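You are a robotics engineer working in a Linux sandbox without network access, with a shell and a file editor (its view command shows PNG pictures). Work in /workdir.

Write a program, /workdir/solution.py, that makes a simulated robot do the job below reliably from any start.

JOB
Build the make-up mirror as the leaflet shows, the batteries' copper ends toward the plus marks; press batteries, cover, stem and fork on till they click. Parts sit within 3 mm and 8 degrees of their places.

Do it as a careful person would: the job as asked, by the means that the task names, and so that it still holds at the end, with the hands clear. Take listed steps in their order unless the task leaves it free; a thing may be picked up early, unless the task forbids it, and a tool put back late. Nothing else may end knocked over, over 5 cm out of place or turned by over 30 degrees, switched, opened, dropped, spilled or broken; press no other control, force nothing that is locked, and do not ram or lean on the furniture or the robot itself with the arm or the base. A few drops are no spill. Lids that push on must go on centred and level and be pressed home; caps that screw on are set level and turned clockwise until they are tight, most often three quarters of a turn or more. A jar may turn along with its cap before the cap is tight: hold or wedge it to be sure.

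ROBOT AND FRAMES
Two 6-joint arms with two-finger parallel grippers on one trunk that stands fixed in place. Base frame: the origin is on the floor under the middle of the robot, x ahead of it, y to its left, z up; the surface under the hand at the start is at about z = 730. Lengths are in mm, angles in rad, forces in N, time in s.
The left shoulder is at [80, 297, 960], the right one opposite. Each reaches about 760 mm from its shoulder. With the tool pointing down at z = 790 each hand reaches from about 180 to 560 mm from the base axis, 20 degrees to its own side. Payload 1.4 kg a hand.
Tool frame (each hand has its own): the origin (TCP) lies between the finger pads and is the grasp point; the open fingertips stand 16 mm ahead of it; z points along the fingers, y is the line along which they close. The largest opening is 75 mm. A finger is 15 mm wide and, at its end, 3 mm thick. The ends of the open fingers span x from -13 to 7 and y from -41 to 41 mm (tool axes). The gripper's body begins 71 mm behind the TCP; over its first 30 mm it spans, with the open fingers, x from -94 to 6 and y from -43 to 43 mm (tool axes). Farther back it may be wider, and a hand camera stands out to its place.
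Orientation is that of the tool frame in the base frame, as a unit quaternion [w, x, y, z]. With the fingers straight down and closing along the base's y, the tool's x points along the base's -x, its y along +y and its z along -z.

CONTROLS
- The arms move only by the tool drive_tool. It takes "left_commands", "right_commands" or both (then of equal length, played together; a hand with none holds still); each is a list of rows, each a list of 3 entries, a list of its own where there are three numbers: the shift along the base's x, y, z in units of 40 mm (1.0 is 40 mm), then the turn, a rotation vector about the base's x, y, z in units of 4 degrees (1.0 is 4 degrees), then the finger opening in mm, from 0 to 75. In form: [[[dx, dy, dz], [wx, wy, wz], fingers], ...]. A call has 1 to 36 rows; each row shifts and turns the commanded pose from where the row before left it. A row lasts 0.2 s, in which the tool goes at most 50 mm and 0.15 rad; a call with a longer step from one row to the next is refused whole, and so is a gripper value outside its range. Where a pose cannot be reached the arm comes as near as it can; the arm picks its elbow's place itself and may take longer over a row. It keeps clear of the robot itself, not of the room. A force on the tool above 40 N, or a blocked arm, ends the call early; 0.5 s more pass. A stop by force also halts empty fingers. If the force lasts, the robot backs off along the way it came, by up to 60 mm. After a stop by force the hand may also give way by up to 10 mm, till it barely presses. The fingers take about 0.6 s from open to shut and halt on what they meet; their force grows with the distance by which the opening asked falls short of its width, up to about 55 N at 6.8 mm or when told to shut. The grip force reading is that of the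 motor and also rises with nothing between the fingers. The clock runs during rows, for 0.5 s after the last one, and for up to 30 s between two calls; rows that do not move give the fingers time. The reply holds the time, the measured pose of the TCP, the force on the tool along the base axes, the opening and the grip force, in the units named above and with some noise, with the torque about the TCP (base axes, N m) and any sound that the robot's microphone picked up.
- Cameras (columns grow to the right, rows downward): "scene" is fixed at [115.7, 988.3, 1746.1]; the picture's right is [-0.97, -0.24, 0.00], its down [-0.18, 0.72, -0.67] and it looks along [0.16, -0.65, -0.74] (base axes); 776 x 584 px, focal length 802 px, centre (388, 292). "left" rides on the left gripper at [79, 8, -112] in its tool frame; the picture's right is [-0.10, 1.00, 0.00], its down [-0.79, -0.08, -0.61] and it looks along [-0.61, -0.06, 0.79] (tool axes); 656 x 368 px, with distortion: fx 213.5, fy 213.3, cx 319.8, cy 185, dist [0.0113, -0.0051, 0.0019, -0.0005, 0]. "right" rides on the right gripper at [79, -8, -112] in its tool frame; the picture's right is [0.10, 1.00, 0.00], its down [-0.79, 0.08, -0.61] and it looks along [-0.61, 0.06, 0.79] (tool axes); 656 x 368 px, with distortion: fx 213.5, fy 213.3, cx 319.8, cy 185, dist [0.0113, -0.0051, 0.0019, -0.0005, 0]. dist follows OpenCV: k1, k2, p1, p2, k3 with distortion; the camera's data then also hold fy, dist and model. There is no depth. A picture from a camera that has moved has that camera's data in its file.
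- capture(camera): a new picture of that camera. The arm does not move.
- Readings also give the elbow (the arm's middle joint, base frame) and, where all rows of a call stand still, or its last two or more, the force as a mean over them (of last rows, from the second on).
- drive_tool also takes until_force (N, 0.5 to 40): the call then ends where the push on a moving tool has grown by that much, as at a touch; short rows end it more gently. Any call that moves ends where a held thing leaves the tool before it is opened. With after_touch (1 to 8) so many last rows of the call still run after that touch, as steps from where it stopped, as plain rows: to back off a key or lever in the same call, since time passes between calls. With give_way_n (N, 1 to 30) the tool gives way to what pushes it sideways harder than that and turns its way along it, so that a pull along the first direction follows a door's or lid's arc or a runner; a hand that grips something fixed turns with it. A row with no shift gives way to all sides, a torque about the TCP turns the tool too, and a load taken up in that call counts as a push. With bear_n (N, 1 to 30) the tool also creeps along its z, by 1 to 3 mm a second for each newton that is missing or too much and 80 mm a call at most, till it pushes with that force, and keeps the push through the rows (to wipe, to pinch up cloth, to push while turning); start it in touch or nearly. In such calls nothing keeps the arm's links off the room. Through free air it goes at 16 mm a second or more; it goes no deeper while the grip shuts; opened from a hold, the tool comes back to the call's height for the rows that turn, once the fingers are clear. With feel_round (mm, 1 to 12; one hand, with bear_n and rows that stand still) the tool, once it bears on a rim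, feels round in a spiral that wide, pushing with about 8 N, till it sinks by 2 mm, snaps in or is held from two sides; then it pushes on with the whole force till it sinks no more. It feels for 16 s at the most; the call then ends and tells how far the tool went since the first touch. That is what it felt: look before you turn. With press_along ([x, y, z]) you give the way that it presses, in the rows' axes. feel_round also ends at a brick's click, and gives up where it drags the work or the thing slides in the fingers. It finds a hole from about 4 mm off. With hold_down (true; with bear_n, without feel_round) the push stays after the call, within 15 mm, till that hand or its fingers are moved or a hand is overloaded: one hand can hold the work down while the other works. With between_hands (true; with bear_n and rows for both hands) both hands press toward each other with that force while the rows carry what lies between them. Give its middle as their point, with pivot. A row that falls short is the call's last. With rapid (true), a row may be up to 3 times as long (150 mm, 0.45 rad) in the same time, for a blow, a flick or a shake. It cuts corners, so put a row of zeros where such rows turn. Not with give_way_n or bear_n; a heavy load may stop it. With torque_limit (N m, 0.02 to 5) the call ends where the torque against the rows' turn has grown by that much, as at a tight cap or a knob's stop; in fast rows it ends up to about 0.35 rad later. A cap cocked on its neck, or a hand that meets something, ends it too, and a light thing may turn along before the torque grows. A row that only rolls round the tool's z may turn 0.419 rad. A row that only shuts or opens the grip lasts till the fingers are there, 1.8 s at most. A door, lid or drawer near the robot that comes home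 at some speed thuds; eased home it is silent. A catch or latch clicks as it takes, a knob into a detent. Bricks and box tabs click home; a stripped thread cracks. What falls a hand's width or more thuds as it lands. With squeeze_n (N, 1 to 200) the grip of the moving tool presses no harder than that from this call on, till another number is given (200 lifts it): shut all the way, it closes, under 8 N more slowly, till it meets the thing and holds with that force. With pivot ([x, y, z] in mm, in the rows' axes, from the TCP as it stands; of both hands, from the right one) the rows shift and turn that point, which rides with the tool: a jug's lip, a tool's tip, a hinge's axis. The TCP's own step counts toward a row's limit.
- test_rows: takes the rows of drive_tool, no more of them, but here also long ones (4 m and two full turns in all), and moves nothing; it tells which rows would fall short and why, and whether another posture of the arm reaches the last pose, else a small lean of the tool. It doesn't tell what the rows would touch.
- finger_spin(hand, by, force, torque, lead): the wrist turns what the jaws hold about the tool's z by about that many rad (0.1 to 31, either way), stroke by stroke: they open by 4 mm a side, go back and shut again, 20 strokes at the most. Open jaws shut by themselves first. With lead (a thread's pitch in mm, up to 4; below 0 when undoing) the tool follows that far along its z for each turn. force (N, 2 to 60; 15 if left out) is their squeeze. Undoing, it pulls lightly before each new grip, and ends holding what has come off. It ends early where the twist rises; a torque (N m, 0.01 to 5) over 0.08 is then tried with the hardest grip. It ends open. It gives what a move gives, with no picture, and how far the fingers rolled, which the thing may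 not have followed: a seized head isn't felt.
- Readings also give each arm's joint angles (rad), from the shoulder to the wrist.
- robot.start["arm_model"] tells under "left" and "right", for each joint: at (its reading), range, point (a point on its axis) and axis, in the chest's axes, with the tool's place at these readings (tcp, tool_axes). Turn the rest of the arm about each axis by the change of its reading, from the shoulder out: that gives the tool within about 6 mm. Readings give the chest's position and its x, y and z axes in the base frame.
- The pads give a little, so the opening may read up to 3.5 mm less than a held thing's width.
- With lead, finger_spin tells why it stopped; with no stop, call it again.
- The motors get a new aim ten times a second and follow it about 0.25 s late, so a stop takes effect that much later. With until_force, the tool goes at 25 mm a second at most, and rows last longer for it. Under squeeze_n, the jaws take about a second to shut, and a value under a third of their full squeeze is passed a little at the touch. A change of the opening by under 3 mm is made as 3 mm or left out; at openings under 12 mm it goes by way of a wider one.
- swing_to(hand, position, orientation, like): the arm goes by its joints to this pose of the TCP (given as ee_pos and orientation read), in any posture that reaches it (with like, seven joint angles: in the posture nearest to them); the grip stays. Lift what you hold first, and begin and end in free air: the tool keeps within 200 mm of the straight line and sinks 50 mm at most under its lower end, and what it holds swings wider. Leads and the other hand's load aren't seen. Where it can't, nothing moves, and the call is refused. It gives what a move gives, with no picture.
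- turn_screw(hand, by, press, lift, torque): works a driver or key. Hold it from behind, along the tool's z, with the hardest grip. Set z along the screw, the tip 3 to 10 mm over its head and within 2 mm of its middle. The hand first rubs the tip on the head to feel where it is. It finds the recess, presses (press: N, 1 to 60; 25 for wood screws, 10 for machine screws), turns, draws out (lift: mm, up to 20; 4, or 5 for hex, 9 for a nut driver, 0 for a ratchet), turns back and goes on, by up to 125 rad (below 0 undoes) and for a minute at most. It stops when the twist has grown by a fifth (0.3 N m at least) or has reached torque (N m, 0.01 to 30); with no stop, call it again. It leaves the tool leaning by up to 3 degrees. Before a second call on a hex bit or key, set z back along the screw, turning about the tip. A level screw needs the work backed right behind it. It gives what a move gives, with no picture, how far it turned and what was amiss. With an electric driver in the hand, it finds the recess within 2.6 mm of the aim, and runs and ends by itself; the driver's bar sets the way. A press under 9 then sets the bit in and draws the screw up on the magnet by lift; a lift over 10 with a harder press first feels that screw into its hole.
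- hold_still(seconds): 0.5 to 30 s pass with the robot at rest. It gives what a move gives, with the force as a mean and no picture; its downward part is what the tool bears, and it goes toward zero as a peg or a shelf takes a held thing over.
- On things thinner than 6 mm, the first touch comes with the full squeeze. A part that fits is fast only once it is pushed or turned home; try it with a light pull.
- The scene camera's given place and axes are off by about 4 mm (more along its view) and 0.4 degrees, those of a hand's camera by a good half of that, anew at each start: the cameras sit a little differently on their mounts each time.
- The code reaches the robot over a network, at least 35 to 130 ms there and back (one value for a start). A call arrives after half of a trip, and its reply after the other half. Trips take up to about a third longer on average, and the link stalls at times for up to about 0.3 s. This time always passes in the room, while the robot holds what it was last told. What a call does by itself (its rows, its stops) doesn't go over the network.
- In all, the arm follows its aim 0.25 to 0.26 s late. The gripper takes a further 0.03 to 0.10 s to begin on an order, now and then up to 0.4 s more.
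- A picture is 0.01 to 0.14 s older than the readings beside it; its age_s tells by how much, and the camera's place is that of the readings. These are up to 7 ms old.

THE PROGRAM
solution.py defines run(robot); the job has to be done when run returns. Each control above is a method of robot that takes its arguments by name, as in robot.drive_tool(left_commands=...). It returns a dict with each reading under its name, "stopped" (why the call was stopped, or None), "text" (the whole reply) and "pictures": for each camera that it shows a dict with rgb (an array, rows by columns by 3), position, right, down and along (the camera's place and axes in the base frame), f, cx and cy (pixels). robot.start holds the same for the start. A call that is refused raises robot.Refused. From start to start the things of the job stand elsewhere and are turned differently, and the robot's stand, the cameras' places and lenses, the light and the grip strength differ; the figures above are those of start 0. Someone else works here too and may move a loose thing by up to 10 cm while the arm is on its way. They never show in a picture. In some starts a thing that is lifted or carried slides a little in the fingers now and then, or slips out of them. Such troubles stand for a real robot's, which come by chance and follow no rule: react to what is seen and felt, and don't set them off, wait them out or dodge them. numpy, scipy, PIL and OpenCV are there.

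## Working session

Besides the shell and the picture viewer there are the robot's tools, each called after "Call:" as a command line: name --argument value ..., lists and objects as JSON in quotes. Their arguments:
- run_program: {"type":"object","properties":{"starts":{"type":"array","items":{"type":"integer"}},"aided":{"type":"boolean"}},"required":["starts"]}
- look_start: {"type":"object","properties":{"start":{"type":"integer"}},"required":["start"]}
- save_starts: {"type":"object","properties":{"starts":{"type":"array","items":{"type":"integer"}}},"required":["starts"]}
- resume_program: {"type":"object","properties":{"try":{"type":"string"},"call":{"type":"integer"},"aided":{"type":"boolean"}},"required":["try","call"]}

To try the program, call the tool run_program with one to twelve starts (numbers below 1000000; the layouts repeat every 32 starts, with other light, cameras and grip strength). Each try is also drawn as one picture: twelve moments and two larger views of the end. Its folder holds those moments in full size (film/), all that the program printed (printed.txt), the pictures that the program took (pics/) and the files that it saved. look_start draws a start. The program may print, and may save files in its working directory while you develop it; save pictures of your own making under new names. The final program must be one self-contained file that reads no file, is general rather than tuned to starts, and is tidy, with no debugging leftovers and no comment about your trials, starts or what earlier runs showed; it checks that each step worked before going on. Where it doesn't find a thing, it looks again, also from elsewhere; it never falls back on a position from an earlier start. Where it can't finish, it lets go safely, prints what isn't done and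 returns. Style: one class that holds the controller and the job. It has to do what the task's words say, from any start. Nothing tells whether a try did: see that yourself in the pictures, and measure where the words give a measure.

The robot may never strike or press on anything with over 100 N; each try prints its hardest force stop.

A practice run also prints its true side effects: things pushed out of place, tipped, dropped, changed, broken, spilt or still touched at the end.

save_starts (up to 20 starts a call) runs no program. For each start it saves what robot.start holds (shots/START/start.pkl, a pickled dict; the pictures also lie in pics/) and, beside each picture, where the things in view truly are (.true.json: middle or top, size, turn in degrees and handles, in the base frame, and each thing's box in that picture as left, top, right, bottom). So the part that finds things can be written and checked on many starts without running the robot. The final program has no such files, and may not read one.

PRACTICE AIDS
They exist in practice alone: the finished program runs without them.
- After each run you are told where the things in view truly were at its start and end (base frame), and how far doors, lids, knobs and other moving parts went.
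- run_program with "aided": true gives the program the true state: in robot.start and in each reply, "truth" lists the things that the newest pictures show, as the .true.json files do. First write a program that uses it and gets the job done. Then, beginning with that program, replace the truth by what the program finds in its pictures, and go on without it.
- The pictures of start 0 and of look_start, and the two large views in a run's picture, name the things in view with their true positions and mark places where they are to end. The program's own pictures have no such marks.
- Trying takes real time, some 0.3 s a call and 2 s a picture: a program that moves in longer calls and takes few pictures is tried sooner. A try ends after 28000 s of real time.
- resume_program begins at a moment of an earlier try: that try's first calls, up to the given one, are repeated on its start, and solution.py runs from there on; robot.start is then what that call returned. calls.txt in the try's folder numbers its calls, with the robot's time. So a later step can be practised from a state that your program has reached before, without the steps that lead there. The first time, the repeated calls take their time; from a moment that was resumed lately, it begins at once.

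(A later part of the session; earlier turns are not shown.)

```bash
cd /workdir && cat src/a_geo.py src/b_shapes.py
```

```text
"""Builds the make-up mirror with two arms, guided by the cameras on the hands.

Lengths are in mm and angles in rad. A pose is a 4 x 4 matrix; most helpers also take stacks of them.
"""
from contextlib import suppress
from itertools import islice
from types import SimpleNamespace as Record

import cv2
import numpy as np
from scipy.spatial.transform import Rotation

PI = np.pi
DEG = PI / 180
HANDS = ('left', 'right')
TABLE = 730.0
BOARD = 740.0
TABLE_EDGE = -204.0  # along the board's y
MAP = 950  # how far maps of the room extend


# ---------------------------------------------------------------- poses

def unit(v):
    return v / np.maximum(norm(v)[..., None], 1e-9)


def norm(v):
    return np.sqrt(np.sum(np.square(v), axis=-1))


def pose(R, p):
    R, p = np.asarray(R, float), np.asarray(p, float)
    T = np.zeros(np.broadcast_shapes(R.shape[:-2], p.shape[:-1]) + (4, 4))
    T[..., :3, :3], T[..., :3, 3], T[..., 3, 3] = R, p, 1
    return T


def inverse(T):
    R = np.swapaxes(T[..., :3, :3], -1, -2)
    return pose(R, -(R @ T[..., :3, 3:])[..., 0])


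def shift(x=0.0, y=0.0, z=0.0):
    return pose(np.eye(3), np.stack(np.broadcast_arrays(x, y, z), -1))


def turn(axis, angle):
    """A turn about the x (0), y (1) or z (2) axis."""
    T = shift(np.zeros(np.shape(angle)))
    i, j = (axis + 1) % 3, (axis + 2) % 3
    T[..., i, i] = T[..., j, j] = np.cos(angle)
    T[..., j, i] = np.sin(angle)
    T[..., i, j] = -np.sin(angle)
    return T


def twist(d):
    """The pose for [shift, rotation vector]."""
    d = np.asarray(d, float)
    R = Rotation.from_rotvec(d[..., 3:].reshape(-1, 3)).as_matrix()
    return pose(R.reshape(d.shape[:-1] + (3, 3)), d[..., :3])


def untwist(T):
    w = Rotation.from_matrix(T[..., :3, :3].reshape(-1, 3, 3)).as_rotvec()
    return np.concatenate([T[..., :3, 3], w.reshape(T.shape[:-2] + (3,))], -1)


def carry(T, points):
    """Points (n x 3) moved by a pose or by each of a stack of poses."""
    return points @ np.swapaxes(T[..., :3, :3], -1, -2) + T[..., None, :3, 3]


def grid(*axes):
    """All combinations of the given values, one flat array for each axis."""
    return [a.ravel() for a in np.meshgrid(*axes, indexing='ij')]


def steps(first, last, step):
    return np.arange(first, last + step / 2, step)


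# ---------------------------------------------------------------- arms
# Joints: swing, shoulder, elbow, wrist pitch, wrist yaw, wrist roll; the same for both arms.

SHOULDER = {'left': (60.0, 300.0, 960.0), 'right': (60.0, -300.0, 960.0)}
LOWEST = np.array([-2.4, -1.2, 0.52, -1.44, -1.33, -1.96])
HIGHEST = np.array([2.4, 1.9, 2.85, 1.44, 1.33, 1.96])
SLACK = np.array([0.1, 0.1, 0.1, 0.08, 0.15, 0.09])
STIFFNESS = np.array([80e3, 80e3, 80e3, 10e3, 10e3, 10e3])
FRICTION = np.array([0.32, 0.29, 0.2, 0.52, 0.6, 0.62]) * DEG
LOAD_FRICTION = np.array([0, 0.097, 0.095, 0.27, 0.6, 0]) * DEG / 1000
GIVE = np.array([0.06, 0.038, 0.022, 0.21, 0.15, 0]) * DEG / 1000
PLAY = np.array([0.19, 0.09, 0.11, 0.145, 0.19, 0.065]) * DEG
PLAY_TORQUE = np.array([400, 600, 600, 170, 220, 60])
MOST_WARP = 0.15
WEIGHTS = ((1, (0, 0, 132), 14.4), (2, (120, 0, 55), 9.6), (3, (20, 0, -60), 4.6), (4, (0, 0, -30), 3.9), (6, (-40, 0, -85), 7.8))
HIGH = np.array([0, -0.2, 1.75, 1.2, 0, 0])
JOINT_AXES = (2, 1, 1, 1, 0, 2)
TOOL = shift(-44, 0, -166.3) @ turn(1, PI)


def other_hand(hand):
    return HANDS[hand == 'left']


def joints_from_reading(hand, angles):
    a = np.array(angles, float)[[0, 1, 3, 4, 5, 6]]
    side = 1 if hand == 'left' else -1
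    return np.array([-side * a[0], a[1], a[2], a[3], side * (a[4] - PI / 2), side * a[5]])


def links(hand, q):
    """The frames of the six links and of the tool."""
    offsets = (SHOULDER[hand], (20, 0, 0), (0, 0, 264), (245, 0, 60), (0, 0, -74), (0, 0, 0))
    zeros = (0, 0, PI / 2, PI / 2, 0, 0)
    frames, T = [], np.eye(4)
    for k in range(6):
        T = T @ shift(*offsets[k]) @ turn(JOINT_AXES[k], q[..., k] - zeros[k])
        frames.append(T)
    return frames + [T @ TOOL]


def forward(hand, q):
    return links(hand, q)[-1]


def backward(hand, T):
    """The joint angles for a tool pose; a pose beyond reach gives an elbow angle out of range."""
    W = T @ inverse(TOOL)
    x, y, z = np.moveaxis(W[..., :3, 3] - SHOULDER[hand], -1, 0)
    swing = np.arctan2(y, x)
    Q = turn(2, -swing) @ W
    pitch = np.arctan2(Q[..., 0, 2], Q[..., 2, 2])
    out, up = np.hypot(x, y) - 20 + 74 * np.sin(pitch), z + 74 * np.cos(pitch)
    upper, fore, crook = 264, np.hypot(245, 60), np.arctan2(60, 245)
    bend = np.arccos(np.clip((out ** 2 + up ** 2 - upper ** 2 - fore ** 2) / (2 * upper * fore), -1, 1))
    lean = np.arctan2(out, up) - np.arctan2(fore * np.sin(bend), upper + fore * np.cos(bend))
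    return np.stack([swing, lean, bend + crook, pitch - lean - bend - crook + PI,
                     -np.arcsin(np.clip(Q[..., 1, 2], -1, 1)), np.arctan2(Q[..., 1, 0], Q[..., 1, 1])], -1)


def leeway(q):
    """How far the nearest joint is from its limit; negative beyond it."""
    return np.minimum(q - LOWEST, HIGHEST - q).min(-1)


def warp(hand, q, foot):
    """The change of the joints that goes with a small twist of the arm's foot; that of a stretched arm is limited."""
    at = shift(*SHOULDER[hand])
    by = (backward(hand, at @ twist(foot / 1000) @ inverse(at) @ forward(hand, q)) - q) * 1000
    return by * MOST_WARP / np.maximum(np.abs(by).max(-1, keepdims=True), MOST_WARP)


def flex(torques):
    """How far the motors run ahead of their joints under these torques."""
    return GIVE * torques + PLAY * np.tanh(torques / PLAY_TORQUE)


def jacobian(hand, q, point):
    """How a point that rides with the tool shifts and turns with each joint (6 x 6)."""
    frames = links(hand, q)
    axes = np.array([frames[k][:3, JOINT_AXES[k]] for k in range(6)])
    return np.vstack([np.cross(axes, point - np.array([f[:3, 3] for f in frames[:6]])).T, axes.T])


def burden(hand, q):
    """The torque of the arm's own weight on each joint."""
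    frames = links(hand, q)
    weights = [(k, carry(frames[k], np.array([at]))[0], np.array([0, 0, -load])) for k, at, load in WEIGHTS]
    return np.array([sum(np.cross(at - frames[j][:3, 3], force) @ frames[j][:3, JOINT_AXES[j]] for k, at, force in weights if k >= j)
                     for j in range(6)])


def hand_balls(hand, gap):
    """Balls [x, y, z, radius] in the tool's frame that stand for the hand; those of the fingers have no radius."""
    z = np.r_[steps(-4, 16, 4), steps(-60, -10, 10)]
    slanted = np.interp(z, [-45, -42, -35, -20, 0, 16], [-94, -75, -55, -34, -14, -3])
    outline = np.vstack([np.c_[7 + 0 * z, z], np.c_[slanted, z], np.c_[(7 + slanted) / 2, z],
                         [[-27, -13], [-41, -25], [-55, -35], [-80, -43], [-94, -45]]])
    thick = np.interp(outline[:, 1], [-50, -40, -20, 0, 16], [26, 21, 12, 5, 2.5])
    balls = [np.c_[outline[:, 0], s * (gap / 2 + t), outline[:, 1], 0 * thick] for s in (-1, 1) for t in (0 * thick, thick)]
    x, y = grid(steps(-86, -2, 14), steps(-35, 35, 14))
    balls.append(np.c_[x, y, 0 * x - 74, 0 * x + 10])
    side = 8 if hand == 'left' else -8
    balls.append([[-44, 0, z, 31] for z in (-100, -125, -150, -175)] + [[-80, 0, -95, 18], [87, side, -121, 18]]
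                 + [[x, side * x / 87, -121, 9] for x in (-5, 10, 25, 40, 55, 70)])
    return np.vstack(balls)


ARM_BALLS = {1: np.array([[0, 0, 0, 66]] + [[0, 0, z, 48] for z in (60, 130, 200, 264)], float),
             2: np.array([[35, 0, 55, 52]] + [[x, 0, 60, 42] for x in (90, 130, 170, 210, 245)], float),
             3: np.array([[0, 0, -35, 38], [0, 0, -74, 38], [45, 0, -74, 35], [70, 0, -74, 38]], float)}


def arm_balls(hand, q, on_tool):
    """Centres and radii of the balls of an arm in the postures q, with those that ride on its tool."""
    frames = links(hand, q)
    groups = [(frames[k], b) for k, b in ARM_BALLS.items()] + [(frames[-1], on_tool)]
    return np.concatenate([carry(T, b[:, :3]) for T, b in groups], -2), np.concatenate([b[:, 3] for _, b in groups])


# ---------------------------------------------------------------- shapes
# A shape is a list of convex solids and a table of short bits of edge. The columns of the table are:
# place, direction, the normals of the two faces that meet there, material, length.

PLAIN, PINK, BLUE, WHITE, BRASS, GREEN, COPPER, STEEL, INK = range(9)


def edge_bits(starts, ends, first, second, material, step):
    rows = [np.zeros((0, 14))]
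    for a, b, m, n in zip(starts, ends, first, second):
        length = norm(b - a)
        count = max(1, round(length / step))
        if length > 0.3:
            rows += [np.r_[a + (b - a) * u, (b - a) / length, m, n, material, length / count] for u in (np.arange(count) + 0.5) / count]
    return np.vstack(rows)


def loft(low, high, material=PLAIN, edges='lhs', step=2.5):
    """The convex solid between two rings of corners; edges names those that show: low, high, sides."""
    next_low, next_high = np.roll(low, -1, 0), np.roll(high, -1, 0)
    sides = unit(np.cross(next_high - low, high - next_low))
    bottom, top = (s * unit(np.cross(a - a[0], b - a[0]).sum(0)) + 0 * sides
                   for s, a, b in ((-1, low, next_low), (1, high, next_high)))
    corners, normals = np.vstack([low, high]), np.vstack([sides, bottom[:1], top[:1]])
    kinds = {'l': (low, next_low, sides, bottom), 'h': (high, next_high, sides, top), 's': (low, high, np.roll(sides, 1, 0), sides)}
    bits = [np.zeros((0, 14))] + [edge_bits(*kinds[k], material, step) for k in edges]
    solid = Record(planes=np.c_[normals, (corners @ normals.T).max(0)], corners=corners, material=material)
    return Record(solids=[solid], bits=np.vstack(bits))


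def outline(corners, material=PLAIN, normal=(0, 0, 1), step=2.5):
    """A closed line that shows on a face."""
    normals = np.array(normal, float) + 0 * corners
    return Record(solids=[], bits=edge_bits(corners, np.roll(corners, -1, 0), normals, normals, material, step))


def circle(radius, z, count=32):
    a = (np.arange(count) + 0.5) * 2 * PI / count
    return np.c_[radius * np.cos(a), radius * np.sin(a), z + 0 * a]


def oblong(x, y, z):
    (x0, x1), (y0, y1) = (sorted(v) if np.ndim(v) else (-v, v) for v in (x, y))
    return np.array([[x0, y0, z], [x1, y0, z], [x1, y1, z], [x0, y1, z]], float)


def box(x, y, z, *look, **more):
    """Each of x, y and z is a range, or the half of one about zero."""
    z0, z1 = z if np.ndim(z) else (-z, z)
    return loft(oblong(x, y, z0), oblong(x, y, z1), *look, **more)


def cone(r0, z0, r1, z1, *look, count=32, **more):
    return loft(circle(r0, z0, count), circle(r1, z1, count), *look, **more)


def placed(T, shape):
    R = T[:3, :3]
    bits = shape.bits.copy()
    bits[:, :12] = (bits[:, :12].reshape(-1, 3) @ R.T).reshape(-1, 12)
    bits[:, :3] += T[:3, 3]
    solids = [Record(planes=np.c_[s.planes[:, :3] @ R.T, s.planes[:, 3] + s.planes[:, :3] @ R.T @ T[:3, 3]],
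                     corners=carry(T, s.corners), material=s.material) for s in shape.solids]
    return Record(solids=solids, bits=bits)


def joined(*shapes):
    solids = [s for shape in shapes for s in shape.solids]
    corners = np.vstack([s.corners for s in solids])
    return Record(solids=solids, bits=np.vstack([s.bits for s in shapes]), planes=np.vstack([s.planes for s in solids]),
                  firsts=np.cumsum([0] + [len(s.planes) for s in solids[:-1]]), corners=corners, low=corners.min(0), high=corners.max(0))


def distance(shape, points):
    """A lower bound of the distance from the shape; negative inside it."""
    return np.maximum.reduceat(points @ shape.planes[:, :3].T - shape.planes[:, 3], shape.firsts, -1).min(-1)


def screened(shape, points, eye, grow):
    """Which of the points the shape, grown by so much, hides from the eye."""
    height = points @ shape.planes[:, :3].T - shape.planes[:, 3] - grow
    rise = (eye - points) @ shape.planes[:, :3].T
    rise[np.abs(rise) < 1e-9] = 1e-9
    crossing = -height / rise
    enter = np.maximum.reduceat(np.where(rise < 0, crossing, 0), shape.firsts, -1)
    leave = np.minimum.reduceat(np.where(rise > 0, crossing, 1), shape.firsts, -1)
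    return (np.maximum(enter, 0) < np.minimum(leave, 1)).any(-1)


def peg_shape(x, y, low, high, material=STEEL):
    return [box(x, y, (low, high - 1.5), material, 'hs', 1.5), loft(oblong(x, y, high - 1.5), oblong(x - 1.4, y - 1.4, high), material, 'h', 1.5)]


def base_shape():
    """x runs from the batteries to the ring for the dish."""
    def rim(z):
        return np.vstack([circle(22, z)[8 * k:8 * k + 8] + (83 * sx, 33 * sy, 0) for k, (sx, sy) in enumerate([(1, 1), (-1, 1), (-1, -1), (1, -1)])])
    pieces = [loft(rim(0.8), rim(21.7), PINK), *peg_shape(6, 6, 22, 37), placed(shift(64), cone(27.7, 22, 27.7, 28, count=16, edges=''))]
    pieces += [placed(shift(64), outline(circle(r, z), PLAIN, circle(out, 0))) for r, out in ((24.8, -1), (27.7, 1)) for z in (22, 28)]
    cross = np.vstack([carry(turn(2, k * PI / 2), np.array([[5, -1.2, 22], [5, 1.2, 22], [1.2, 1.2, 22]])) for k in range(4)])
    for s in (-1, 1):
        pieces += [placed(shift(-42, 37 * s), outline(cross, INK, step=1.5)), placed(shift(-86, 37 * s), outline(oblong(5, 1.2, 22), INK, step=1.5)),
                   box((-64 + 26 * s, -64 + 30 * s), 24, (22, 36))]
        for y in (-13, 13):
            cradle = [box(3, 7.4, (22, 26), PLAIN, 'h')] + [box(3, (7.4 * t, 10.4 * t), (22, 33.5), PLAIN, 'hs') for t in (-1, 1)]
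            pieces += [placed(shift(-64 + 17 * s, y), piece) for piece in cradle]
    return joined(*pieces)


def fork_shape():
    pieces = [cone(13, 0, 13, 18.2, BRASS), box(72, 8.2, (18.2, 26), BRASS), SOCKET]
    for s in (-1, 1):
        pieces.append(box((62 * s, 72 * s), 9, (26, 78), BRASS, 's'))
        pieces += [placed(shift(67 * s, y), piece) for y in (-6.25, 6.25) for piece in peg_shape(5, 2.75, 78, 100, BRASS)]
    return joined(*pieces)


def mirror_pins():
    pin = []
    for x0, x1, y, material in ((54, 61.5, 6, PINK), (61.5, 71, 3, STEEL)):
        rings = [oblong((x0, x1 - bevel), y - bevel, z) for z, bevel in ((-10, 1.4), (-8.5, 0), (8.5, 0), (10, 1.4))]
        pin += [loft(low, high, material, edges, 1.5) for low, high, edges in zip(rings, rings[1:], ('l', 'lhs', 'h'))]
    return [placed(turn(2, a), piece) for a in (0, PI) for piece in pin]


def mirror_shape():
    disc = [cone(55, -7, 55, 7, PINK, count=64)] + [outline(circle(45, 7.3 * s, 64), PLAIN, (0, 0, s)) for s in (-1, 1)]
    return joined(*[placed(turn(0, PI / 2), piece) for piece in disc], *mirror_pins())


def finger_shape(gap):
    """Both fingers and the body behind them, in the tool's frame."""
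    levels = [oblong((x, 7), (0, t), z) for z, x, t in ((-62, -94, 26), (-42, -75, 22), (-20, -34, 12), (0, -14, 5), (16, -3, 2.5))]
    pieces = [loft(a, b, edges='') for a, b in zip(levels, levels[1:])]
    return joined(*[placed(shift(0, gap / 2), p) for p in pieces], *[placed(np.diag([1, -1, 1, 1]) @ shift(0, gap / 2), p) for p in pieces],
                  box((-94, 6), 43, (-105, -62), edges=''))


SOCKET = outline(oblong(6.3, 6.3, 0), PLAIN, (0, 0, -1), 1.5)
STEM_ENDS = [*peg_shape(6, 6, 84, 99), SOCKET]
SHAPES = {
    'board': joined(loft(oblong(228, 48, -10), oblong(328.5, 148.3, 0), BLUE, 'h', 5), box(330, 150, (-10, 0), edges='')),
    'fittings': joined(box((-236, -224), (84, 96), (0, 12)), *[box((x - 3, x + 3), (y - 10.5, y + 10.5), (0, 12)) for x in (-232, -198) for y in (-55, -105)]),
    'base': base_shape(),
    'battery': joined(*[placed(turn(1, PI / 2), piece) for piece in (cone(7, -25, 7, 10, GREEN, count=24), cone(7, 10, 7, 24, COPPER, 'hs', count=24))]),
    'cover': joined(box(33.5, 27.5, (0, 23.6), WHITE)),
    'dish': joined(cone(23.3, 0, 23.3, 6, WHITE, 'ls'), cone(23.3, 6, 28.7, 24, WHITE, 'hs'), outline(circle(25.2, 24))),
    'stem': joined(cone(15, 0, 15, 18, BRASS), cone(15, 18, 9, 26, BRASS, 'hs'), cone(9, 26, 9, 78, BRASS, 's'), cone(9, 78, 13, 82, BRASS, 'ls'),
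                   cone(13, 82, 13, 84, BRASS), *STEM_ENDS),
    'fork': fork_shape(),
    'mirror': mirror_shape(),
    'rack': joined(*[box((62 * s, 72 * s), 9, (0, 62)) for s in (-1, 1)]),
    'leaflet': joined(loft(oblong(210, (-96, -93), 0), oblong(210, (49, 52), 265), WHITE), box(110, (-90, 96), (0, 3), edges='')),
    'stand': joined(box((-110, 165), 470, (780, 846), edges=''), box((-70, 30), 50, (846, 1800), edges='')),
    'fence': joined(box((-110, 166), 470, (774, 860), edges='')),
    'unseen parts': joined(box((150, 1200), 900, (700, 860), edges='')),
    'unseen leaflet': joined(loft(oblong((520, 1200), 900, 730), oblong((670, 1200), 900, 1000), edges='')),
}
RACK, RACKED = shift(225, 85), shift(225, 85, 59)  # the rack and the mirror in it, on the board
SCREENING = ('base', 'battery', 'cover', 'dish', 'stem', 'fork', 'mirror', 'rack', 'leaflet', 'stand')

# The parts that are nearly round: the axis, the few edges that show how they are rolled about it, and the evidence needed for that.
ROUND = {kind: Record(axis=axis, least=least, marks=joined(Record(solids=SHAPES[kind].solids, bits=bits))) for kind, axis, least, bits in (
    ('stem', 2, 1, joined(*STEM_ENDS).bits), ('mirror', 1, 12, joined(*mirror_pins()).bits))}

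# How well a thing's outline has to fit a picture for it to count as seen.
LEAST_SCORE = {'board': 0.3, 'base': 0.28, 'battery': 0.24, 'cover': 0.3, 'dish': 0.28, 'stem': 0.17, 'fork': 0.2, 'mirror': 0.25}

# The ways in which a thing lies on level ground, each with the turn about the vertical after which it looks the same.
RESTS = {
    'base': [(np.eye(4), 360)],
    'battery': [(shift(z=7), 360)],
    'cover': [(np.eye(4), 180)],
    'dish': [(np.eye(4), 10)],
    'stem': [(shift(-45, 0, 15) @ turn(1, PI / 2), 360), (np.eye(4), 90)],
    'fork': [(shift(0, 40, 13) @ turn(0, PI / 2), 360), (np.eye(4), 180)],
    'mirror': [(shift(z=7) @ turn(0, PI / 2), 180)],
}


def middle_of(kind, T):
    return carry(T, SHAPES[kind].bits[:, :3].mean(0, keepdims=True))[..., 0, :]


def fenced(centres, radii):
    """How far the balls of an arm, but for the shoulder's, stay from the zone about the stand that the robot won't enter."""
    return (distance(SHAPES['fence'], centres) - radii)[..., 1:].min(-1)


def swung(degrees):
    """How the board moves when it is drawn by the rack: it swings about the point across from that."""
    return inverse(RACK) @ turn(2, -degrees * DEG) @ RACK


def tipped(kind, T):
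    """The pose T of a resting part, and after it poses in which the part is tipped up on an edge and falls back to it."""
    lean, way = grid(np.array([9, 18]) * DEG, steps(0, 315, 45) * DEG)
    middle = shift(*middle_of(kind, T))
    poses = middle @ np.vstack([np.eye(4)[None], turn(2, way) @ turn(0, lean) @ turn(2, -way)]) @ inverse(middle) @ T
    lowest = carry(poses, SHAPES[kind].corners)[..., 2].min(1)
    return shift(z=lowest[0] - lowest) @ poses


def surface_balls(kind, T):
    """Points spread over the edges of a part that has the pose T, as balls with no radius."""
    points = SHAPES[kind].bits[:, :3]
    points = points[np.unique(np.floor(points / 9), axis=0, return_index=True)[1]]
    return np.c_[carry(T, points), np.zeros(len(points))]



# ---------------------------------------------------------------- how the parts are held and where they go

PARTS = {'first battery': 'battery', 'second battery': 'battery', 'cover': 'cover', 'dish': 'dish', 'stem': 'stem', 'fork': 'fork', 'mirror': 'mirror'}
DOWN = turn(0, PI)

# The turns that leave a part as good as it was.
ALIKE = {'battery': turn(0, steps(-60, 60, 10) * DEG), 'dish': turn(2, steps(0, 350, 10) * DEG), 'stem': turn(2, steps(0, 270, 90) * DEG),
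         'cover': turn(2, np.array([0, PI])), 'fork': turn(2, np.array([0, PI])), 'mirror': np.eye(4)[None]}

# For each kind of part: the lift that frees it where it starts; the heights over its seat at which it meets the rim, below
# which the seat has caught it and below which it is in as far as it goes without force; how much wider than it the fingers
# open to take it and to let it go; how hard they squeeze; its weight; the height in it at which it is pressed, if it
# clicks; how hard it may be pressed while it is held.
HANDLING = {kind: Record(**dict(zip('frees rim caught rests take leave squeeze weight top bears'.split(), values))) for kind, values in {
    'battery': (8, 10, 6.8, 5.5, 18, 7, 45, 0.25, 7, 33),
    'cover': (8, 14, 9.5, 5.5, 20, 14, 25, 0.3, 24, 23),
    'dish': (8, 6, 3.6, 1.6, 18, 14, 15, 0.3, None, 0),
    'stem': (8, 15, 9.5, 5, 24, 16, 200, 1.0, 99, 23),
    'fork': (8, 15, 9.5, 5, 22, 16, 200, 0.9, 26, 0),
    'mirror': (24, 22, 14, 3.5, 22, 18, 50, 1.4, None, 0)}.items()}
PRESSES = (3, 8, 13, 18, 23, 28, 33)

# By how many degrees the fingers may come at a part aslant: about the tool's x, and about its z.
# For the mirror it is about its pins, which jam in their slots from 7 degrees on, and about the vertical.
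SLANTS = {'battery': ((0,), steps(-24, 24, 12)), 'cover': (steps(-16, 16, 8), (-8, 0, 8)), 'dish': (steps(-20, 20, 10), (0,)),
          'stem': ((0,), steps(-30, 30, 10)), 'fork': ((-12, 0, 12), steps(-24, 24, 12)), 'mirror': ((-4.5, 0, 4.5), steps(-24, 24, 4))}

# How a part may well come to lie in the fingers otherwise than planned: turns in its own frame and in the tool's.
MISHOLDS = {'stem': [(turn(2, a * DEG), np.eye(4)) for a in (-8, 8)], 'fork': [(np.eye(4), turn(1, a * DEG)) for a in (-4, 4)]}
HOVER = 12.0
BACK = 45.0
DETOUR = 1.5
MOST_DRAWN = 32.0
LOOSE_GRIP = 14


def pinches(frames, width, tilts, depth, cost=0.0, seats=True):
    """Holds that pinch each frame's origin along its y, so far ahead of the TCP, with the tool tilted from the frame's z."""
    frames = frames.reshape(-1, 4, 4)
    k, tilt, flip = grid(np.arange(len(frames)), tilts, (0, PI))
    holds = np.zeros(len(k), [('pose', float, (4, 4)), ('width', float), ('depth', float), ('cost', float), ('seats', bool)])
    holds['pose'] = frames[k] @ turn(1, tilt * DEG) @ turn(2, flip) @ shift(z=-depth)
    holds['width'], holds['depth'], holds['cost'], holds['seats'] = width, depth, np.broadcast_to(cost, len(frames))[k], seats
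    return holds


def grips(kind):
    """The ways to hold a part. Each has the tool's pose in the part's frame; some are only good for moving it about."""
    quarter, points = turn(2, PI / 2), SHAPES[kind].bits[::3, :3]
    if kind == 'battery':
        along, roll = grid((-4, 0, 4), steps(-30, 30, 10))
        ends, rolls = grid((-20, -14, 0, 14, 20), (-24, -12, 0, 12, 24))
        aside, lean = grid((-4, 0, 4), (-12, 0, 12))
        holds = [pinches(shift(along) @ turn(0, roll * DEG) @ DOWN, 14, steps(-36, 36, 12), 10, 0.05 * np.abs(along)),
                 pinches(shift(ends) @ turn(0, rolls * DEG) @ DOWN, 14, steps(-63, 63, 7), 10, 0.3 + (ends / 20) ** 4, False),
                 pinches(shift(0, aside) @ quarter @ turn(0, lean * DEG) @ DOWN, 50, steps(-60, 60, 10), 10, 0.5 + 0.2 * np.abs(aside), False)]
    elif kind == 'cover':
        holds = [pinches(shift(z=16) @ T @ DOWN, width, steps(-48, 48, 8), 8, cost) for T, width, cost in ((np.eye(4), 55, 0), (quarter, 67, 2.0))]
    elif kind == 'dish':
        around = turn(2, steps(0, 345, 15) * DEG)
        holds = [pinches(shift(z=22) @ around[:12] @ DOWN, 57, steps(-60, 60, 10), 4),
                 pinches(around @ shift(0, 26, 18) @ turn(0, -0.2) @ DOWN, 3, steps(-60, 60, 15), 10, 1.0, False)]
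    elif kind == 'stem':
        height, around = grid((42, 54, 66), steps(0, 350, 10))
        holds = [pinches(shift(z=height) @ turn(2, around * DEG) @ turn(1, PI / 2), 18, steps(-50, 60, 10), 5, 0.5),
                 pinches(shift(z=9) @ turn(2, steps(0, 345, 15) * DEG) @ turn(1, PI / 2), 30, steps(-60, 60, 15), 6, 1.0, False),
                 pinches(shift(z=92) @ np.array([np.eye(4), quarter]) @ DOWN, 12, steps(-30, 30, 10), 10)]
    elif kind == 'fork':
        side, height = grid((-67, 67), (45, 58, 70))
        holds = [pinches(shift(side, 0, height) @ quarter @ DOWN, 10, steps(-140, 140, 10), 7, 0.5 + 0.01 * (height - 45)),
                 pinches(shift(np.array([-38, 38]), 0, 23) @ turn(0, PI / 2), 8, np.r_[steps(-45, 45, 15), steps(135, 225, 15)], 8, 1.0, False)]
    else:
        around, aside = grid(steps(-90, 90, 6), steps(-30, 30, 15))
        frames = {lap: turn(1, around * DEG) @ shift(aside, 0, np.sqrt(55 ** 2 - aside ** 2) - lap / 2) @ DOWN for lap in (22, 34)}
        holds = [pinches(T, 14, (0,), 16 - lap / 2, (aside / 60) ** 2 + (T[:, 0, 3] / 35) ** 2 + (34 - lap) / 20) for lap, T in frames.items()]
        points = np.vstack([points] + [SHAPES['fork'].bits[:, :3] - (x, 0, 83) for x in (-3, 3)])
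    holds = np.concatenate(holds)
    hands = {width: finger_shape(width + 1.5) for width in np.unique(holds['width'])}
    return holds[[kind == 'dish' or distance(hands[h['width']], carry(inverse(h['pose']), points)).min() > 0 for h in holds]]
```

```bash
cd /workdir && cat src/e_look.py src/f_plan.py
```

```text
    # ------------------------------------------------------------ looking

    def outlook(self, hand, **picture):
        """A view from where the hand is now."""
        view = Record(hand=hand, bents={h: self.bent(h) for h in HANDS}, gaps={h: self.gap(h) for h in HANDS}, scores={}, **picture)
        self.aim(view)
        return view

    def snap(self, hand):
        return self.outlook(hand, **develop(self.robot.capture(camera=hand)['pictures'][hand]))

    def camera(self, view, state):
        return self.where(view.hand, state, view.bents) @ self.eye(view.hand, state)

    def aim(self, *views):
        """Works out where views were taken from and what stood in their way."""
        for view in views:
            view.camera = self.camera(view, self.state)
            view.screens = [(h, finger_shape(view.gaps[h]), self.where(h, None, view.bents), 2.0) for h in HANDS]
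            view.screens += [(name, SHAPES[t.kind], self.where(name, None, view.bents), 1.0 if t.anchor in HANDS else -0.5)
                             for name, t in self.things.items() if t.kind in SCREENING and self.known(name)]
            other = other_hand(view.hand)
            centres, radii = arm_balls(other, self.posture(other, view.bents[other]), hand_balls(other, 0))
            view.balls = np.c_[centres, radii][radii > 10]

    def learn(self, view, name):
        """Fits a thing in a view and corrects all that is known by it. Tells whether it is there; None if it is hidden."""
        kind, anchor = self.things[name].kind, self.things[name].anchor
        states = self.state + np.vstack([np.zeros(len(self.state)), 1e-4 * np.eye(len(self.state))])
        M = inverse(self.camera(view, states)) @ self.where(name, states, view.bents)
        H = untwist(inverse(M[0]) @ M[1:]).T / 1e-4
        own = H[:, PLACE[name]]
        cover = H @ self.doubt @ H.T + np.diag(BLUR.get(name, spread(0.2, 0.25)) ** 2)
        terms = [(view, name, SHAPES[kind], M[0], np.eye(4))]
        fit, upset = register(terms, cover, self.random), np.zeros((6, 6))
        if fit.support < 25:
            return None
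        if fit.score < 1.35 * LEAST_SCORE[kind]:
            wider = register(terms, 4 * cover, self.random)
            fit = wider if wider.merit > fit.merit + 2 else fit
        gained = 0
        if name not in self.done and (name != 'board' or fit.score < 1.35 * LEAST_SCORE[kind]):
            moved = self.looseness(name, SLIDE, self.tool(anchor)) if anchor in HANDS else self.looseness(name, SHOVE.get(name, SHOVE['part']))
            wider = register(terms, cover + own @ moved @ own.T, self.random)
            gained = wider.merit - fit.merit
            fit, upset = (wider, moved) if wider.merit > fit.merit + (3 if name in PARTS else 7) else (fit, upset)
        view.scores[name] = fit.score, fit.support, np.any(upset), gained
        if fit.score < LEAST_SCORE[kind]:
            return False
        cover += own @ upset @ own.T
        self.doubt[PLACE[name], PLACE[name]] += upset
        gain = self.doubt @ H.T @ np.linalg.inv(cover)
        self.state += gain @ untwist(fit.pose)
        self.doubt -= gain @ (cover - np.linalg.inv(np.linalg.inv(cover) + 0.5 * fit.information)) @ gain.T
        self.doubt = (self.doubt + self.doubt.T) / 2
        if kind in ROUND and name not in self.done:
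            self.reckon_moved(name, roll_shown(view, kind, M[0] @ fit.pose))
        self.aim(view)
        return True

    def absorb(self, view, *names):
        """Learns from the board, the base and the named parts in a view that was taken after the arms had moved on."""
        for hand in HANDS:
            at, moved = STRAY[hand], norm(view.bents[hand] - self.last_seen_at[hand])
            if moved > 0.002:
                kept = 0.92 * np.exp(-moved / 0.6)
                self.last_seen_at[hand] = view.bents[hand]
                self.state[at] *= kept
                self.doubt[at, :] *= kept
                self.doubt[:, at] *= kept
                self.doubt[at, at] += (1 - kept ** 2) * np.diag(STRAY_SPREAD ** 2)
        self.aim(view)
        view.shows = {name: self.learn(view, name) for name in dict.fromkeys(('board', 'base', *names))
                      if name in self.things and self.known(name)}

    def look(self, hand, *names):
        view = self.snap(hand)
        self.absorb(view, *names)
        return view

    def viewpoints(self, hand, target, near, far, lowest=40 * DEG, highest=90 * DEG, wide=0.4, count=6000):
        """Random postures in which the camera has the target in the part of its picture that the fingers leave free."""
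        draw = self.random.uniform
        toward = turn(2, draw(0, 2 * PI, count)) @ turn(1, PI / 2 + np.arcsin(draw(np.sin(lowest), np.sin(highest), count)))
        cameras = shift(*target) @ toward @ turn(2, draw(0, 2 * PI, count)) @ shift(z=-draw(near, far, count))
        cameras = cameras @ turn(0, -draw(0.15, 0.45, count)) @ turn(1, draw(-wide, wide, count))
        q = backward(hand, cameras @ inverse(self.eye(hand)))
        ok = self.leeway(hand, q) > 0.05
        return q[ok], cameras[ok]

    def first_free(self, hand, q, cost, margin=30.0, **options):
        """The cheapest of the postures that has room around it, or None."""
        order = np.argsort(cost)
        for k in range(0, min(len(order), 600), 60):
            chunk = order[k:k + 60]
            free = chunk[self.clearance(hand, q[chunk], **options) >= margin]
            if len(free):
                return q[free[0]]
        return None

    def watch(self, hand, name, points, near, far, lowest, highest, unlike=()):
        """Brings a camera to where it shows the points of a thing, from another side than the given eyes; tells whether it could."""
        target = points.mean(0)
        q, cameras = self.viewpoints(hand, target, near, far, lowest, highest, 0.65, 12000)
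        rays = cameras[:, :3, 3] - target
        cost = 0.004 * norm(rays) + 0.15 * norm(q - self.posture(hand))
        for eye in unlike:
            cost += 1.5 * (unit(rays) @ unit(eye - target)) ** 2
        order = np.argsort(cost + self.random.exponential(0.5, len(cost)))[:900]
        order = order[self.clearance(hand, q[order]) >= 25][:60]
        view = self.outlook(hand)
        view.screens = [screen for screen in view.screens if screen[0] != hand]
        for k in order:
            view.camera = cameras[k]
            local = carry(inverse(view.camera), points)
            framed = (np.abs(local[:, :2] / local[:, 2:] + (0, 0.2)) < (1.3, 0.62)).all(1)
            cost[k] += 3 * (1 - (framed & unscreened(view, local, name)).mean())
        return any(self.reach(hand, q[k], None if self.held(hand) else 0, tries)
                   for k, tries in zip(order[np.argsort(cost[order])], (12, 12, 50, 50)))

    # ------------------------------------------------------------ the survey

    def survey(self):
        """Finds the board, learns the errors of both arms from views of it, and returns those views."""
        self.put('parts', 'unseen parts', np.eye(4))
        self.put('leaflet', 'unseen leaflet', np.eye(4))
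        views = []
        for hand, side in zip(HANDS, (1, -1)):
            self.park(other_hand(hand))
            self.travel(hand, backward(hand, shift(310, 120 * side, 960) @ turn(1, PI)), opening=0)
            views.append(self.snap(hand))
        self.put('board', 'board', find_board(views), spread((25, 25, 0), (0, 0, 6)))
        for view in views:
            self.absorb(view)
        board = self.where('board')
        self.put('base', 'base', board @ shift(0, 20), spread((1.5, 1.5, 0), (0, 0, 0.5)), 'board')
        self.put('fittings', 'fittings', board, anchor='board')
        self.put('rack', 'rack', board @ RACK, anchor='board')
        self.put('mirror', 'mirror', board @ RACKED, spread(1, 1.5), 'board')
        return views + self.sweep()

    def sweep(self):
        """Views of the whole board, each hand's from postures as unlike as may be."""
        views = []
        for hand, side in zip(HANDS[::-1], (1, -1)):
            self.park(other_hand(hand))
            taken = [self.posture(hand)]
            for along in (0, 110, 220, 290, 220, 110, 0):
                target = carry(self.where('board'), np.array([[along * side, 0, 0]]))[0]
                q, _ = self.viewpoints(hand, target, 280, 380, 48 * DEG)
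                novelty = norm((q[:, None] - np.array(taken)) * (1, 1, 1, 1, 1, 0.6)).min(1)
                goal = self.first_free(hand, q, -np.minimum(novelty, 1.2) + 0.15 * norm(q - taken[-1]))
                if goal is not None and self.reach(hand, goal, None if self.held(hand) else 0, 12):
                    views.append(self.look(hand))
                    taken.append(goal)
        return views

    def peer(self, views):
        """The views, and some more of the stretches of the board that they show worst."""
        views = list(views)
        points = carry(self.where('board'), level(steps(-345, 345, 15), steps(-165, 195, 15)) + (0, 0, 10))
        worth = np.all([distance(shape, carry(inverse(T), points)) > 8 for shape, T in self.scenery('parts').values()], 0) * 1.0
        for _ in range(3):
            lack = worth * ramp(plan(views, points, [WHITE])[1], 1.5, 0.3)
            worst = cv2.blur(lack, (6, 6), borderType=cv2.BORDER_CONSTANT)
            if worst.max() < 0.2:
                break
            near = (norm(points - points.reshape(-1, 3)[worst.argmax()]) < 70) & (lack > 0.1)
            hand = self.nearer_hand(points[near].mean(0))
            if self.watch(hand, None, points[near], 180, 380, 25 * DEG, 90 * DEG, [views[-1].camera[:3, 3]]):
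                views.append(self.look(hand))
            worth[near] *= 0.7
        return views

    def spot(self, views, name, around=None, reach=0):
        """Seeks a part or the base in views and notes where it lies; tells whether it showed."""
        kind = PARTS.get(name, name)
        self.aim(*views)
        board = self.where('board')
        known = [board @ RACKED] * (name == 'mirror') + ([self.where(name)] if name in self.things else [])
        floors = [relief([(SHAPES['board'], board)])]
        if name in self.things and name in PARTS:
            floors.append(cv2.erode(self.floor(name), np.ones((5, 5))))
        fits = [fit for heights in floors if views for fit in seek(views, board, heights, name, kind, self.random, around, reach, known)]
        best = max(fits, key=lambda fit: fit.merit, default=None)
        if best is None or best.score < 0.9 * LEAST_SCORE[kind]:
            return False
        self.put(name, kind, best.pose, spread((2.5, 2.5, 1.5), 3) * ((1, 1, 0, 0, 0, 1) if name == 'base' else 1), 'board')
        self.lost.discard(name)
        return True

    def nearer_hand(self, point):
        """The hand that is best placed to look at a point; the other is taken out of its way."""
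        near, far = sorted(HANDS, key=lambda h: norm(point - SHOULDER[h]) + 1000 * bool(self.held(h)))
        self.park(far)
        return near

    def inspect(self, name, *others):
        """Takes two close looks at a part from different sides; tells whether one of them showed it."""
        points, views = surface_balls(PARTS[name], self.where(name))[:, :3], []
        hand = self.nearer_hand(points.mean(0))
        for _ in range(2):
            if self.watch(hand, name, points[::1 + len(points) // 30], 160, 280, 20 * DEG, 70 * DEG, [v.camera[:3, 3] for v in views]):
                views.append(self.look(hand, *others, name))
        return any(view.shows[name] for view in views)

    def find(self, name, around=None):
        """Looks for a part or the base: near a point or where it was last, and then all over the board."""
        self.lost.add(name)
        if around is None and name in self.things:
            around = middle_of(self.things[name].kind, self.where(name))
        if around is not None:
            points, views = np.r_[around[:2], BOARD + 15] + np.vstack([circle(r, 0, 8) for r in (35, 90)]), []
            hand = self.nearer_hand(around)
            for _ in range(3):
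                if self.watch(hand, name, points, 270, 370, 45 * DEG, 90 * DEG, [v.camera[:3, 3] for v in views]):
                    views.append(self.look(hand))
            if self.spot(views, name, around, 135):
                return
        if not self.spot(self.peer(self.sweep()), name):
            raise Failure('the %s was not found' % name)

    def take_stock(self, views):
        """Finds the leaflet and the loose parts in the views."""
        board = self.where('board')
        self.aim(*views)
        self.put('leaflet', 'leaflet', find_leaflet(views, board, self.random), anchor='board')
        views = self.peer(views)
        for name in ('fork', 'stem', 'dish', 'cover', 'first battery', 'second battery'):
            if not self.spot(views, name):
                self.lost.add(name)
        del self.things['parts']

    # ------------------------------------------------------------ planning

    def seats(self, name):
        """The poses in which a part sits right."""
        on, place = self.seat_of[name]
        return self.where(on) @ place @ ALIKE[PARTS[name]]

    def strain(self, hand, tools, lift):
        """A cost for tool poses, by their tilt and by the joints' leeway there, when lifted and when drawn back."""
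        stops = np.stack([tools, shift(z=lift) @ tools, tools @ shift(z=-25 if self.held(hand) else -BACK)])
        room = self.leeway(hand, backward(hand, stops)).min(0) + 0.04
        tilt = np.arccos(np.clip(-tools[..., 2, 2], -1, 1))
        return np.where(room > 0, 0.8 * tilt ** 2 + 0.06 / (np.abs(room) + 0.04), np.inf)

    def crowding(self, hand, tools, openings, lift, scenery):
        """A cost for tool poses by how near they bring the empty hand to the things around."""
        costs = np.zeros(len(tools))
        for opening in np.unique(openings):
            T, on_tool = tools[openings == opening], hand_balls(hand, opening)
            room = np.full(len(T), 9.0)
            for stop in (T, T @ shift(z=-BACK / 3), T @ shift(z=-BACK), shift(z=lift) @ T):
                i = room > 1
                room[i] = np.minimum(room[i], self.clearance(hand, backward(hand, stop[i]), on_tool, scenery, True, 9.0, 4.0))
            costs[openings == opening] = np.where(room > 1, 4 / np.maximum(room, 1) - 4 / 9, np.inf)
        return costs

    def sunk(self, name, tools, openings):
        """How far the tools have to be drawn back from a part so that the open fingertips stay just off the ground."""
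        x, side, out = grid((-3, 7), (-1, 1), (0, 2.5))
        tips = np.stack(np.broadcast_arrays(x, side * (openings[..., None] / 2 + out), 16.0), -1)
        tips = carry(tools, tips)
        short = (ground(self.floor(name), tips) + 0.6 - tips[..., 2]).max(-1)
        return np.maximum(short, 0) / np.maximum(-tools[..., 2, 2], 0.2)

    def cheapest(self, hand, tools, openings, costs, lift, scenery):
        """Of each row of tool poses the cheapest that has room: its cost with strain and crowding, and its column."""
        tries = np.full(costs.shape, np.inf)
        ok = np.isfinite(costs)
        tries[ok] = costs[ok] + self.strain(hand, tools[ok], lift)
        best, columns = np.full(len(tools), np.inf), np.zeros(len(tools), int)
        for rank, column in enumerate(np.argsort(tries, 1).T[:30]):
            if rank >= 8 and np.isfinite(best).sum() >= min(len(best), 10):
                break
            bounds = tries[np.arange(len(column)), column]
            i = np.flatnonzero(bounds < np.minimum(best - 0.3, best.min() + 2.5))
            j = column[i]
            total = bounds[i] + self.crowding(hand, tools[i, j], openings[i, j], lift, scenery)
            columns[i], best[i] = np.where(total < best[i], j, columns[i]), np.minimum(total, best[i])
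        return best, columns

    def picks(self, hand, name, T, holds, slants=None):
        """The ways to take a part that has the pose T: holds with their costs, and the tool's pose and opening for each.
        With slants, the fingers may also come at it aslant, so that it turns to them as they shut."""
        kind = PARTS[name]
        roll, yaw, shy, more = grid(*(slants or (0, 0)), (0, 2.5) if slants else 0, HANDLING[kind].take * np.array([1, 0.6, 0.35]))
        depths, openings = holds['depth'][:, None], np.minimum(holds['width'][:, None] + np.rint(more), 75)
        pinched = holds['pose'][:, None] @ shift(z=depths)
        if slants is SLANTS['mirror']:
            pinched = pose((turn(2, yaw * DEG) @ pinched)[..., :3, :3], pinched[..., :3, 3])
            tools = T @ turn(0, roll * DEG - np.arctan2(*T[2, 1:3])) @ pinched @ shift(z=-depths)
        else:
            tools = T @ pinched @ turn(0, roll * DEG) @ turn(2, yaw * DEG) @ shift(z=-depths)
        back = np.maximum(self.sunk(name, tools, openings), shy)
        tools = tools @ shift(z=-back)
        costs = holds['cost'][:, None] + 0.07 * np.hypot(roll, yaw) + 1.2 * (1 - more / more.max())
        costs = costs + (kind == 'mirror') * (yaw / 11) ** 2 + 0.1 * shy + 0.15 * np.maximum(depths + back - 11, 0) ** 2
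        eyes = (tools @ shift(z=-BACK / 2) @ self.eye(hand))[..., :3, 3]
        costs += 1.5 * screened(SHAPES['stand'], eyes.reshape(-1, 3), middle_of(kind, T), 8.0).reshape(costs.shape)
        for failed in self.failed_holds:
            costs += 2.0 * (failed.hand == hand) * (norm(untwist(inverse(failed.tool) @ tools) / spread(15, 25)) < 1)
        scenery = self.scenery(name)
        if kind != 'dish':
            scenery[name] = SHAPES[kind], T
        costs, j = self.cheapest(hand, tools, openings, np.where(depths + back < 14, costs, np.inf), HANDLING[kind].frees, scenery)
        i = np.flatnonzero(np.isfinite(costs))
        holds = holds[i]
        holds['cost'], holds['pose'] = costs[i], holds['pose'] @ shift(z=-back[i, j[i]])
        return Record(hand=hand, holds=holds, tools=tools[i, j[i]], openings=openings[i, j[i]])

    def placings(self, hand, name, places, holds, seated):
        """For each hold, the cost of letting the part go at the best of the places, and which place that is."""
        how = HANDLING[PARTS[name]]
        tools = shift(z=2.5 * bool(self.held(hand))) @ places[None] @ holds['pose'][:, None]
        openings = np.minimum(holds['width'] + how.leave, 75)[:, None] + np.zeros(len(places))
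        fine = holds['seats'][:, None] if seated else self.sunk(name, tools, openings) < 0.8
        awkward = 1.5 * ramp((tools @ self.eye(hand))[..., 2, 2], -0.5, 0) if seated else 8 * norm(untwist(inverse(places[0]) @ places)[:, 3:])
        if seated and name in MISHOLDS and not self.held(hand):
            for in_part, in_tool in MISHOLDS[name]:
                awkward += np.isinf(self.strain(hand, places[None] @ in_part @ holds['pose'][:, None] @ in_tool, how.rim))
        return self.cheapest(hand, tools, openings, np.where(fine, holds['cost'][:, None] + awkward, np.inf),
                             how.rim + HOVER if seated else HOVER, self.scenery(name))

    def spots(self, name, count=600):
        """Poses in which the part can be set down on the board, away from all else."""
        kind, draw = PARTS[name], self.random.uniform
        rests = np.array([rest for rest, _ in RESTS[kind]])[self.random.integers(len(RESTS[kind]), size=count)]
        if kind in ('battery', 'stem'):
            rolls = turn(0, draw(-1, 1, count) * (0.9 if kind == 'battery' else PI) * (np.abs(rests[:, 2, 3]) > 1))
            rests = shift(z=rests[:, 2, 3]) @ rolls @ shift(z=-rests[:, 2, 3]) @ rests
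        spots = self.where('board') @ shift(draw(-290, 290, count), draw(-125, 125, count)) @ turn(2, draw(0, 2 * PI, count)) @ rests
        points = carry(spots, surface_balls(kind, np.eye(4))[:, :3])
        free = (np.abs(carry(inverse(self.where('board')), points)[..., :2]) < (320, 140)).all((1, 2))
        for shape, T in self.scenery(name, 'board').values():
            free[free] = distance(shape, carry(inverse(T), points[free])).min(1) > 18
        return spots[free]

    def best_move(self, name, starts, places, seated):
        moves = [Record(cost=np.inf)]
        for start in starts:
            if len(start.holds):
                costs, where = self.placings(start.hand, name, places, start.holds, seated)
                k = np.argmin(costs)
                moves.append(Record(cost=costs[k], hand=start.hand, hold=start.holds[k], tool=start.tools[k], opening=start.openings[k],
                                    goal=places[where[k]], seated=seated))
        return min(moves, key=lambda m: m.cost)

    def best_detour(self, name, starts):
        """The best move to a spot from which the part is easier to seat."""
        grips, spots, ends = self.grips[PARTS[name]], self.spots(name), {}
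        for hand in HANDS:
            costs = self.placings(hand, name, self.seats(name), grips, True)[0]
            ends[hand] = grips[np.isfinite(costs)]
            ends[hand]['cost'] = costs[np.isfinite(costs)]

        def guess(hand, holds):
            holds = holds[np.argsort(holds['cost'] + self.random.exponential(3.0, len(holds)))[:120]]
            tools = spots[:, None] @ holds['pose']
            costs = self.strain(hand, tools, HOVER) + holds['cost'] + 3.0 * (self.sunk(name, tools, holds['width'] + 10) > 1.5)
            return costs.min(1, initial=99.0)

        guesses = np.min([guess(s.hand, s.holds) for s in starts], 0) + np.min([guess(h, ends[h]) for h in HANDS], 0)
        moves = [Record(cost=np.inf)]
        for spot in spots[np.argsort(guesses)[:8]]:
            moves.append(self.best_move(name, starts, tipped(PARTS[name], spot), False))
            moves[-1].cost += DETOUR + min(self.picks(h, name, spot, ends[h]).holds['cost'].min(initial=30.0) for h in HANDS if len(ends[h]))
        return min(moves, key=lambda m: m.cost)

    def plan_move(self, name):
        """The best next move of a part: with which hand and hold, and whether to its seat or to a spot on the way there."""
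        kind, holder = PARTS[name], self.things[name].anchor
        best = Record(cost=np.inf)
        if kind == 'battery' and holder not in HANDS:
            self.reckon_moved(name, turn(0, -np.arctan2(*self.where(name)[2, 1:3])))
        for slants in (None, SLANTS[kind]):
            if holder in HANDS:
                holds = np.array([self.hold])
                holds['pose'], holds['cost'] = inverse(self.on_anchor(name)), 0
                starts = [Record(hand=holder, holds=holds, tools=[None], openings=[None])]
            else:
                starts = [self.picks(h, name, self.where(name), self.grips[kind], slants) for h in HANDS]
            best = min(best, self.best_move(name, starts, self.seats(name), True), key=lambda m: m.cost)
            if best.cost > DETOUR + 1.2 and kind != 'mirror' and any(len(s.holds) for s in starts):
                best = min(best, self.best_detour(name, starts), key=lambda m: m.cost)
            if best.cost < 6:
                break
        return best

    def best_swing(self, cost):
        """By how many degrees the board's end is best swung nearer, if fitting the mirror would cost so much as it lies."""
        home, costs = self.things['board'].home, {0: cost}
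        for swing in (3, 5, 7, 8):
            self.things['board'].home = home @ swung(swing)
            costs[swing] = self.plan_move('mirror').cost + 1.2 + 0.2 * swing
        self.things['board'].home = home
        return min(costs, key=costs.get)
```

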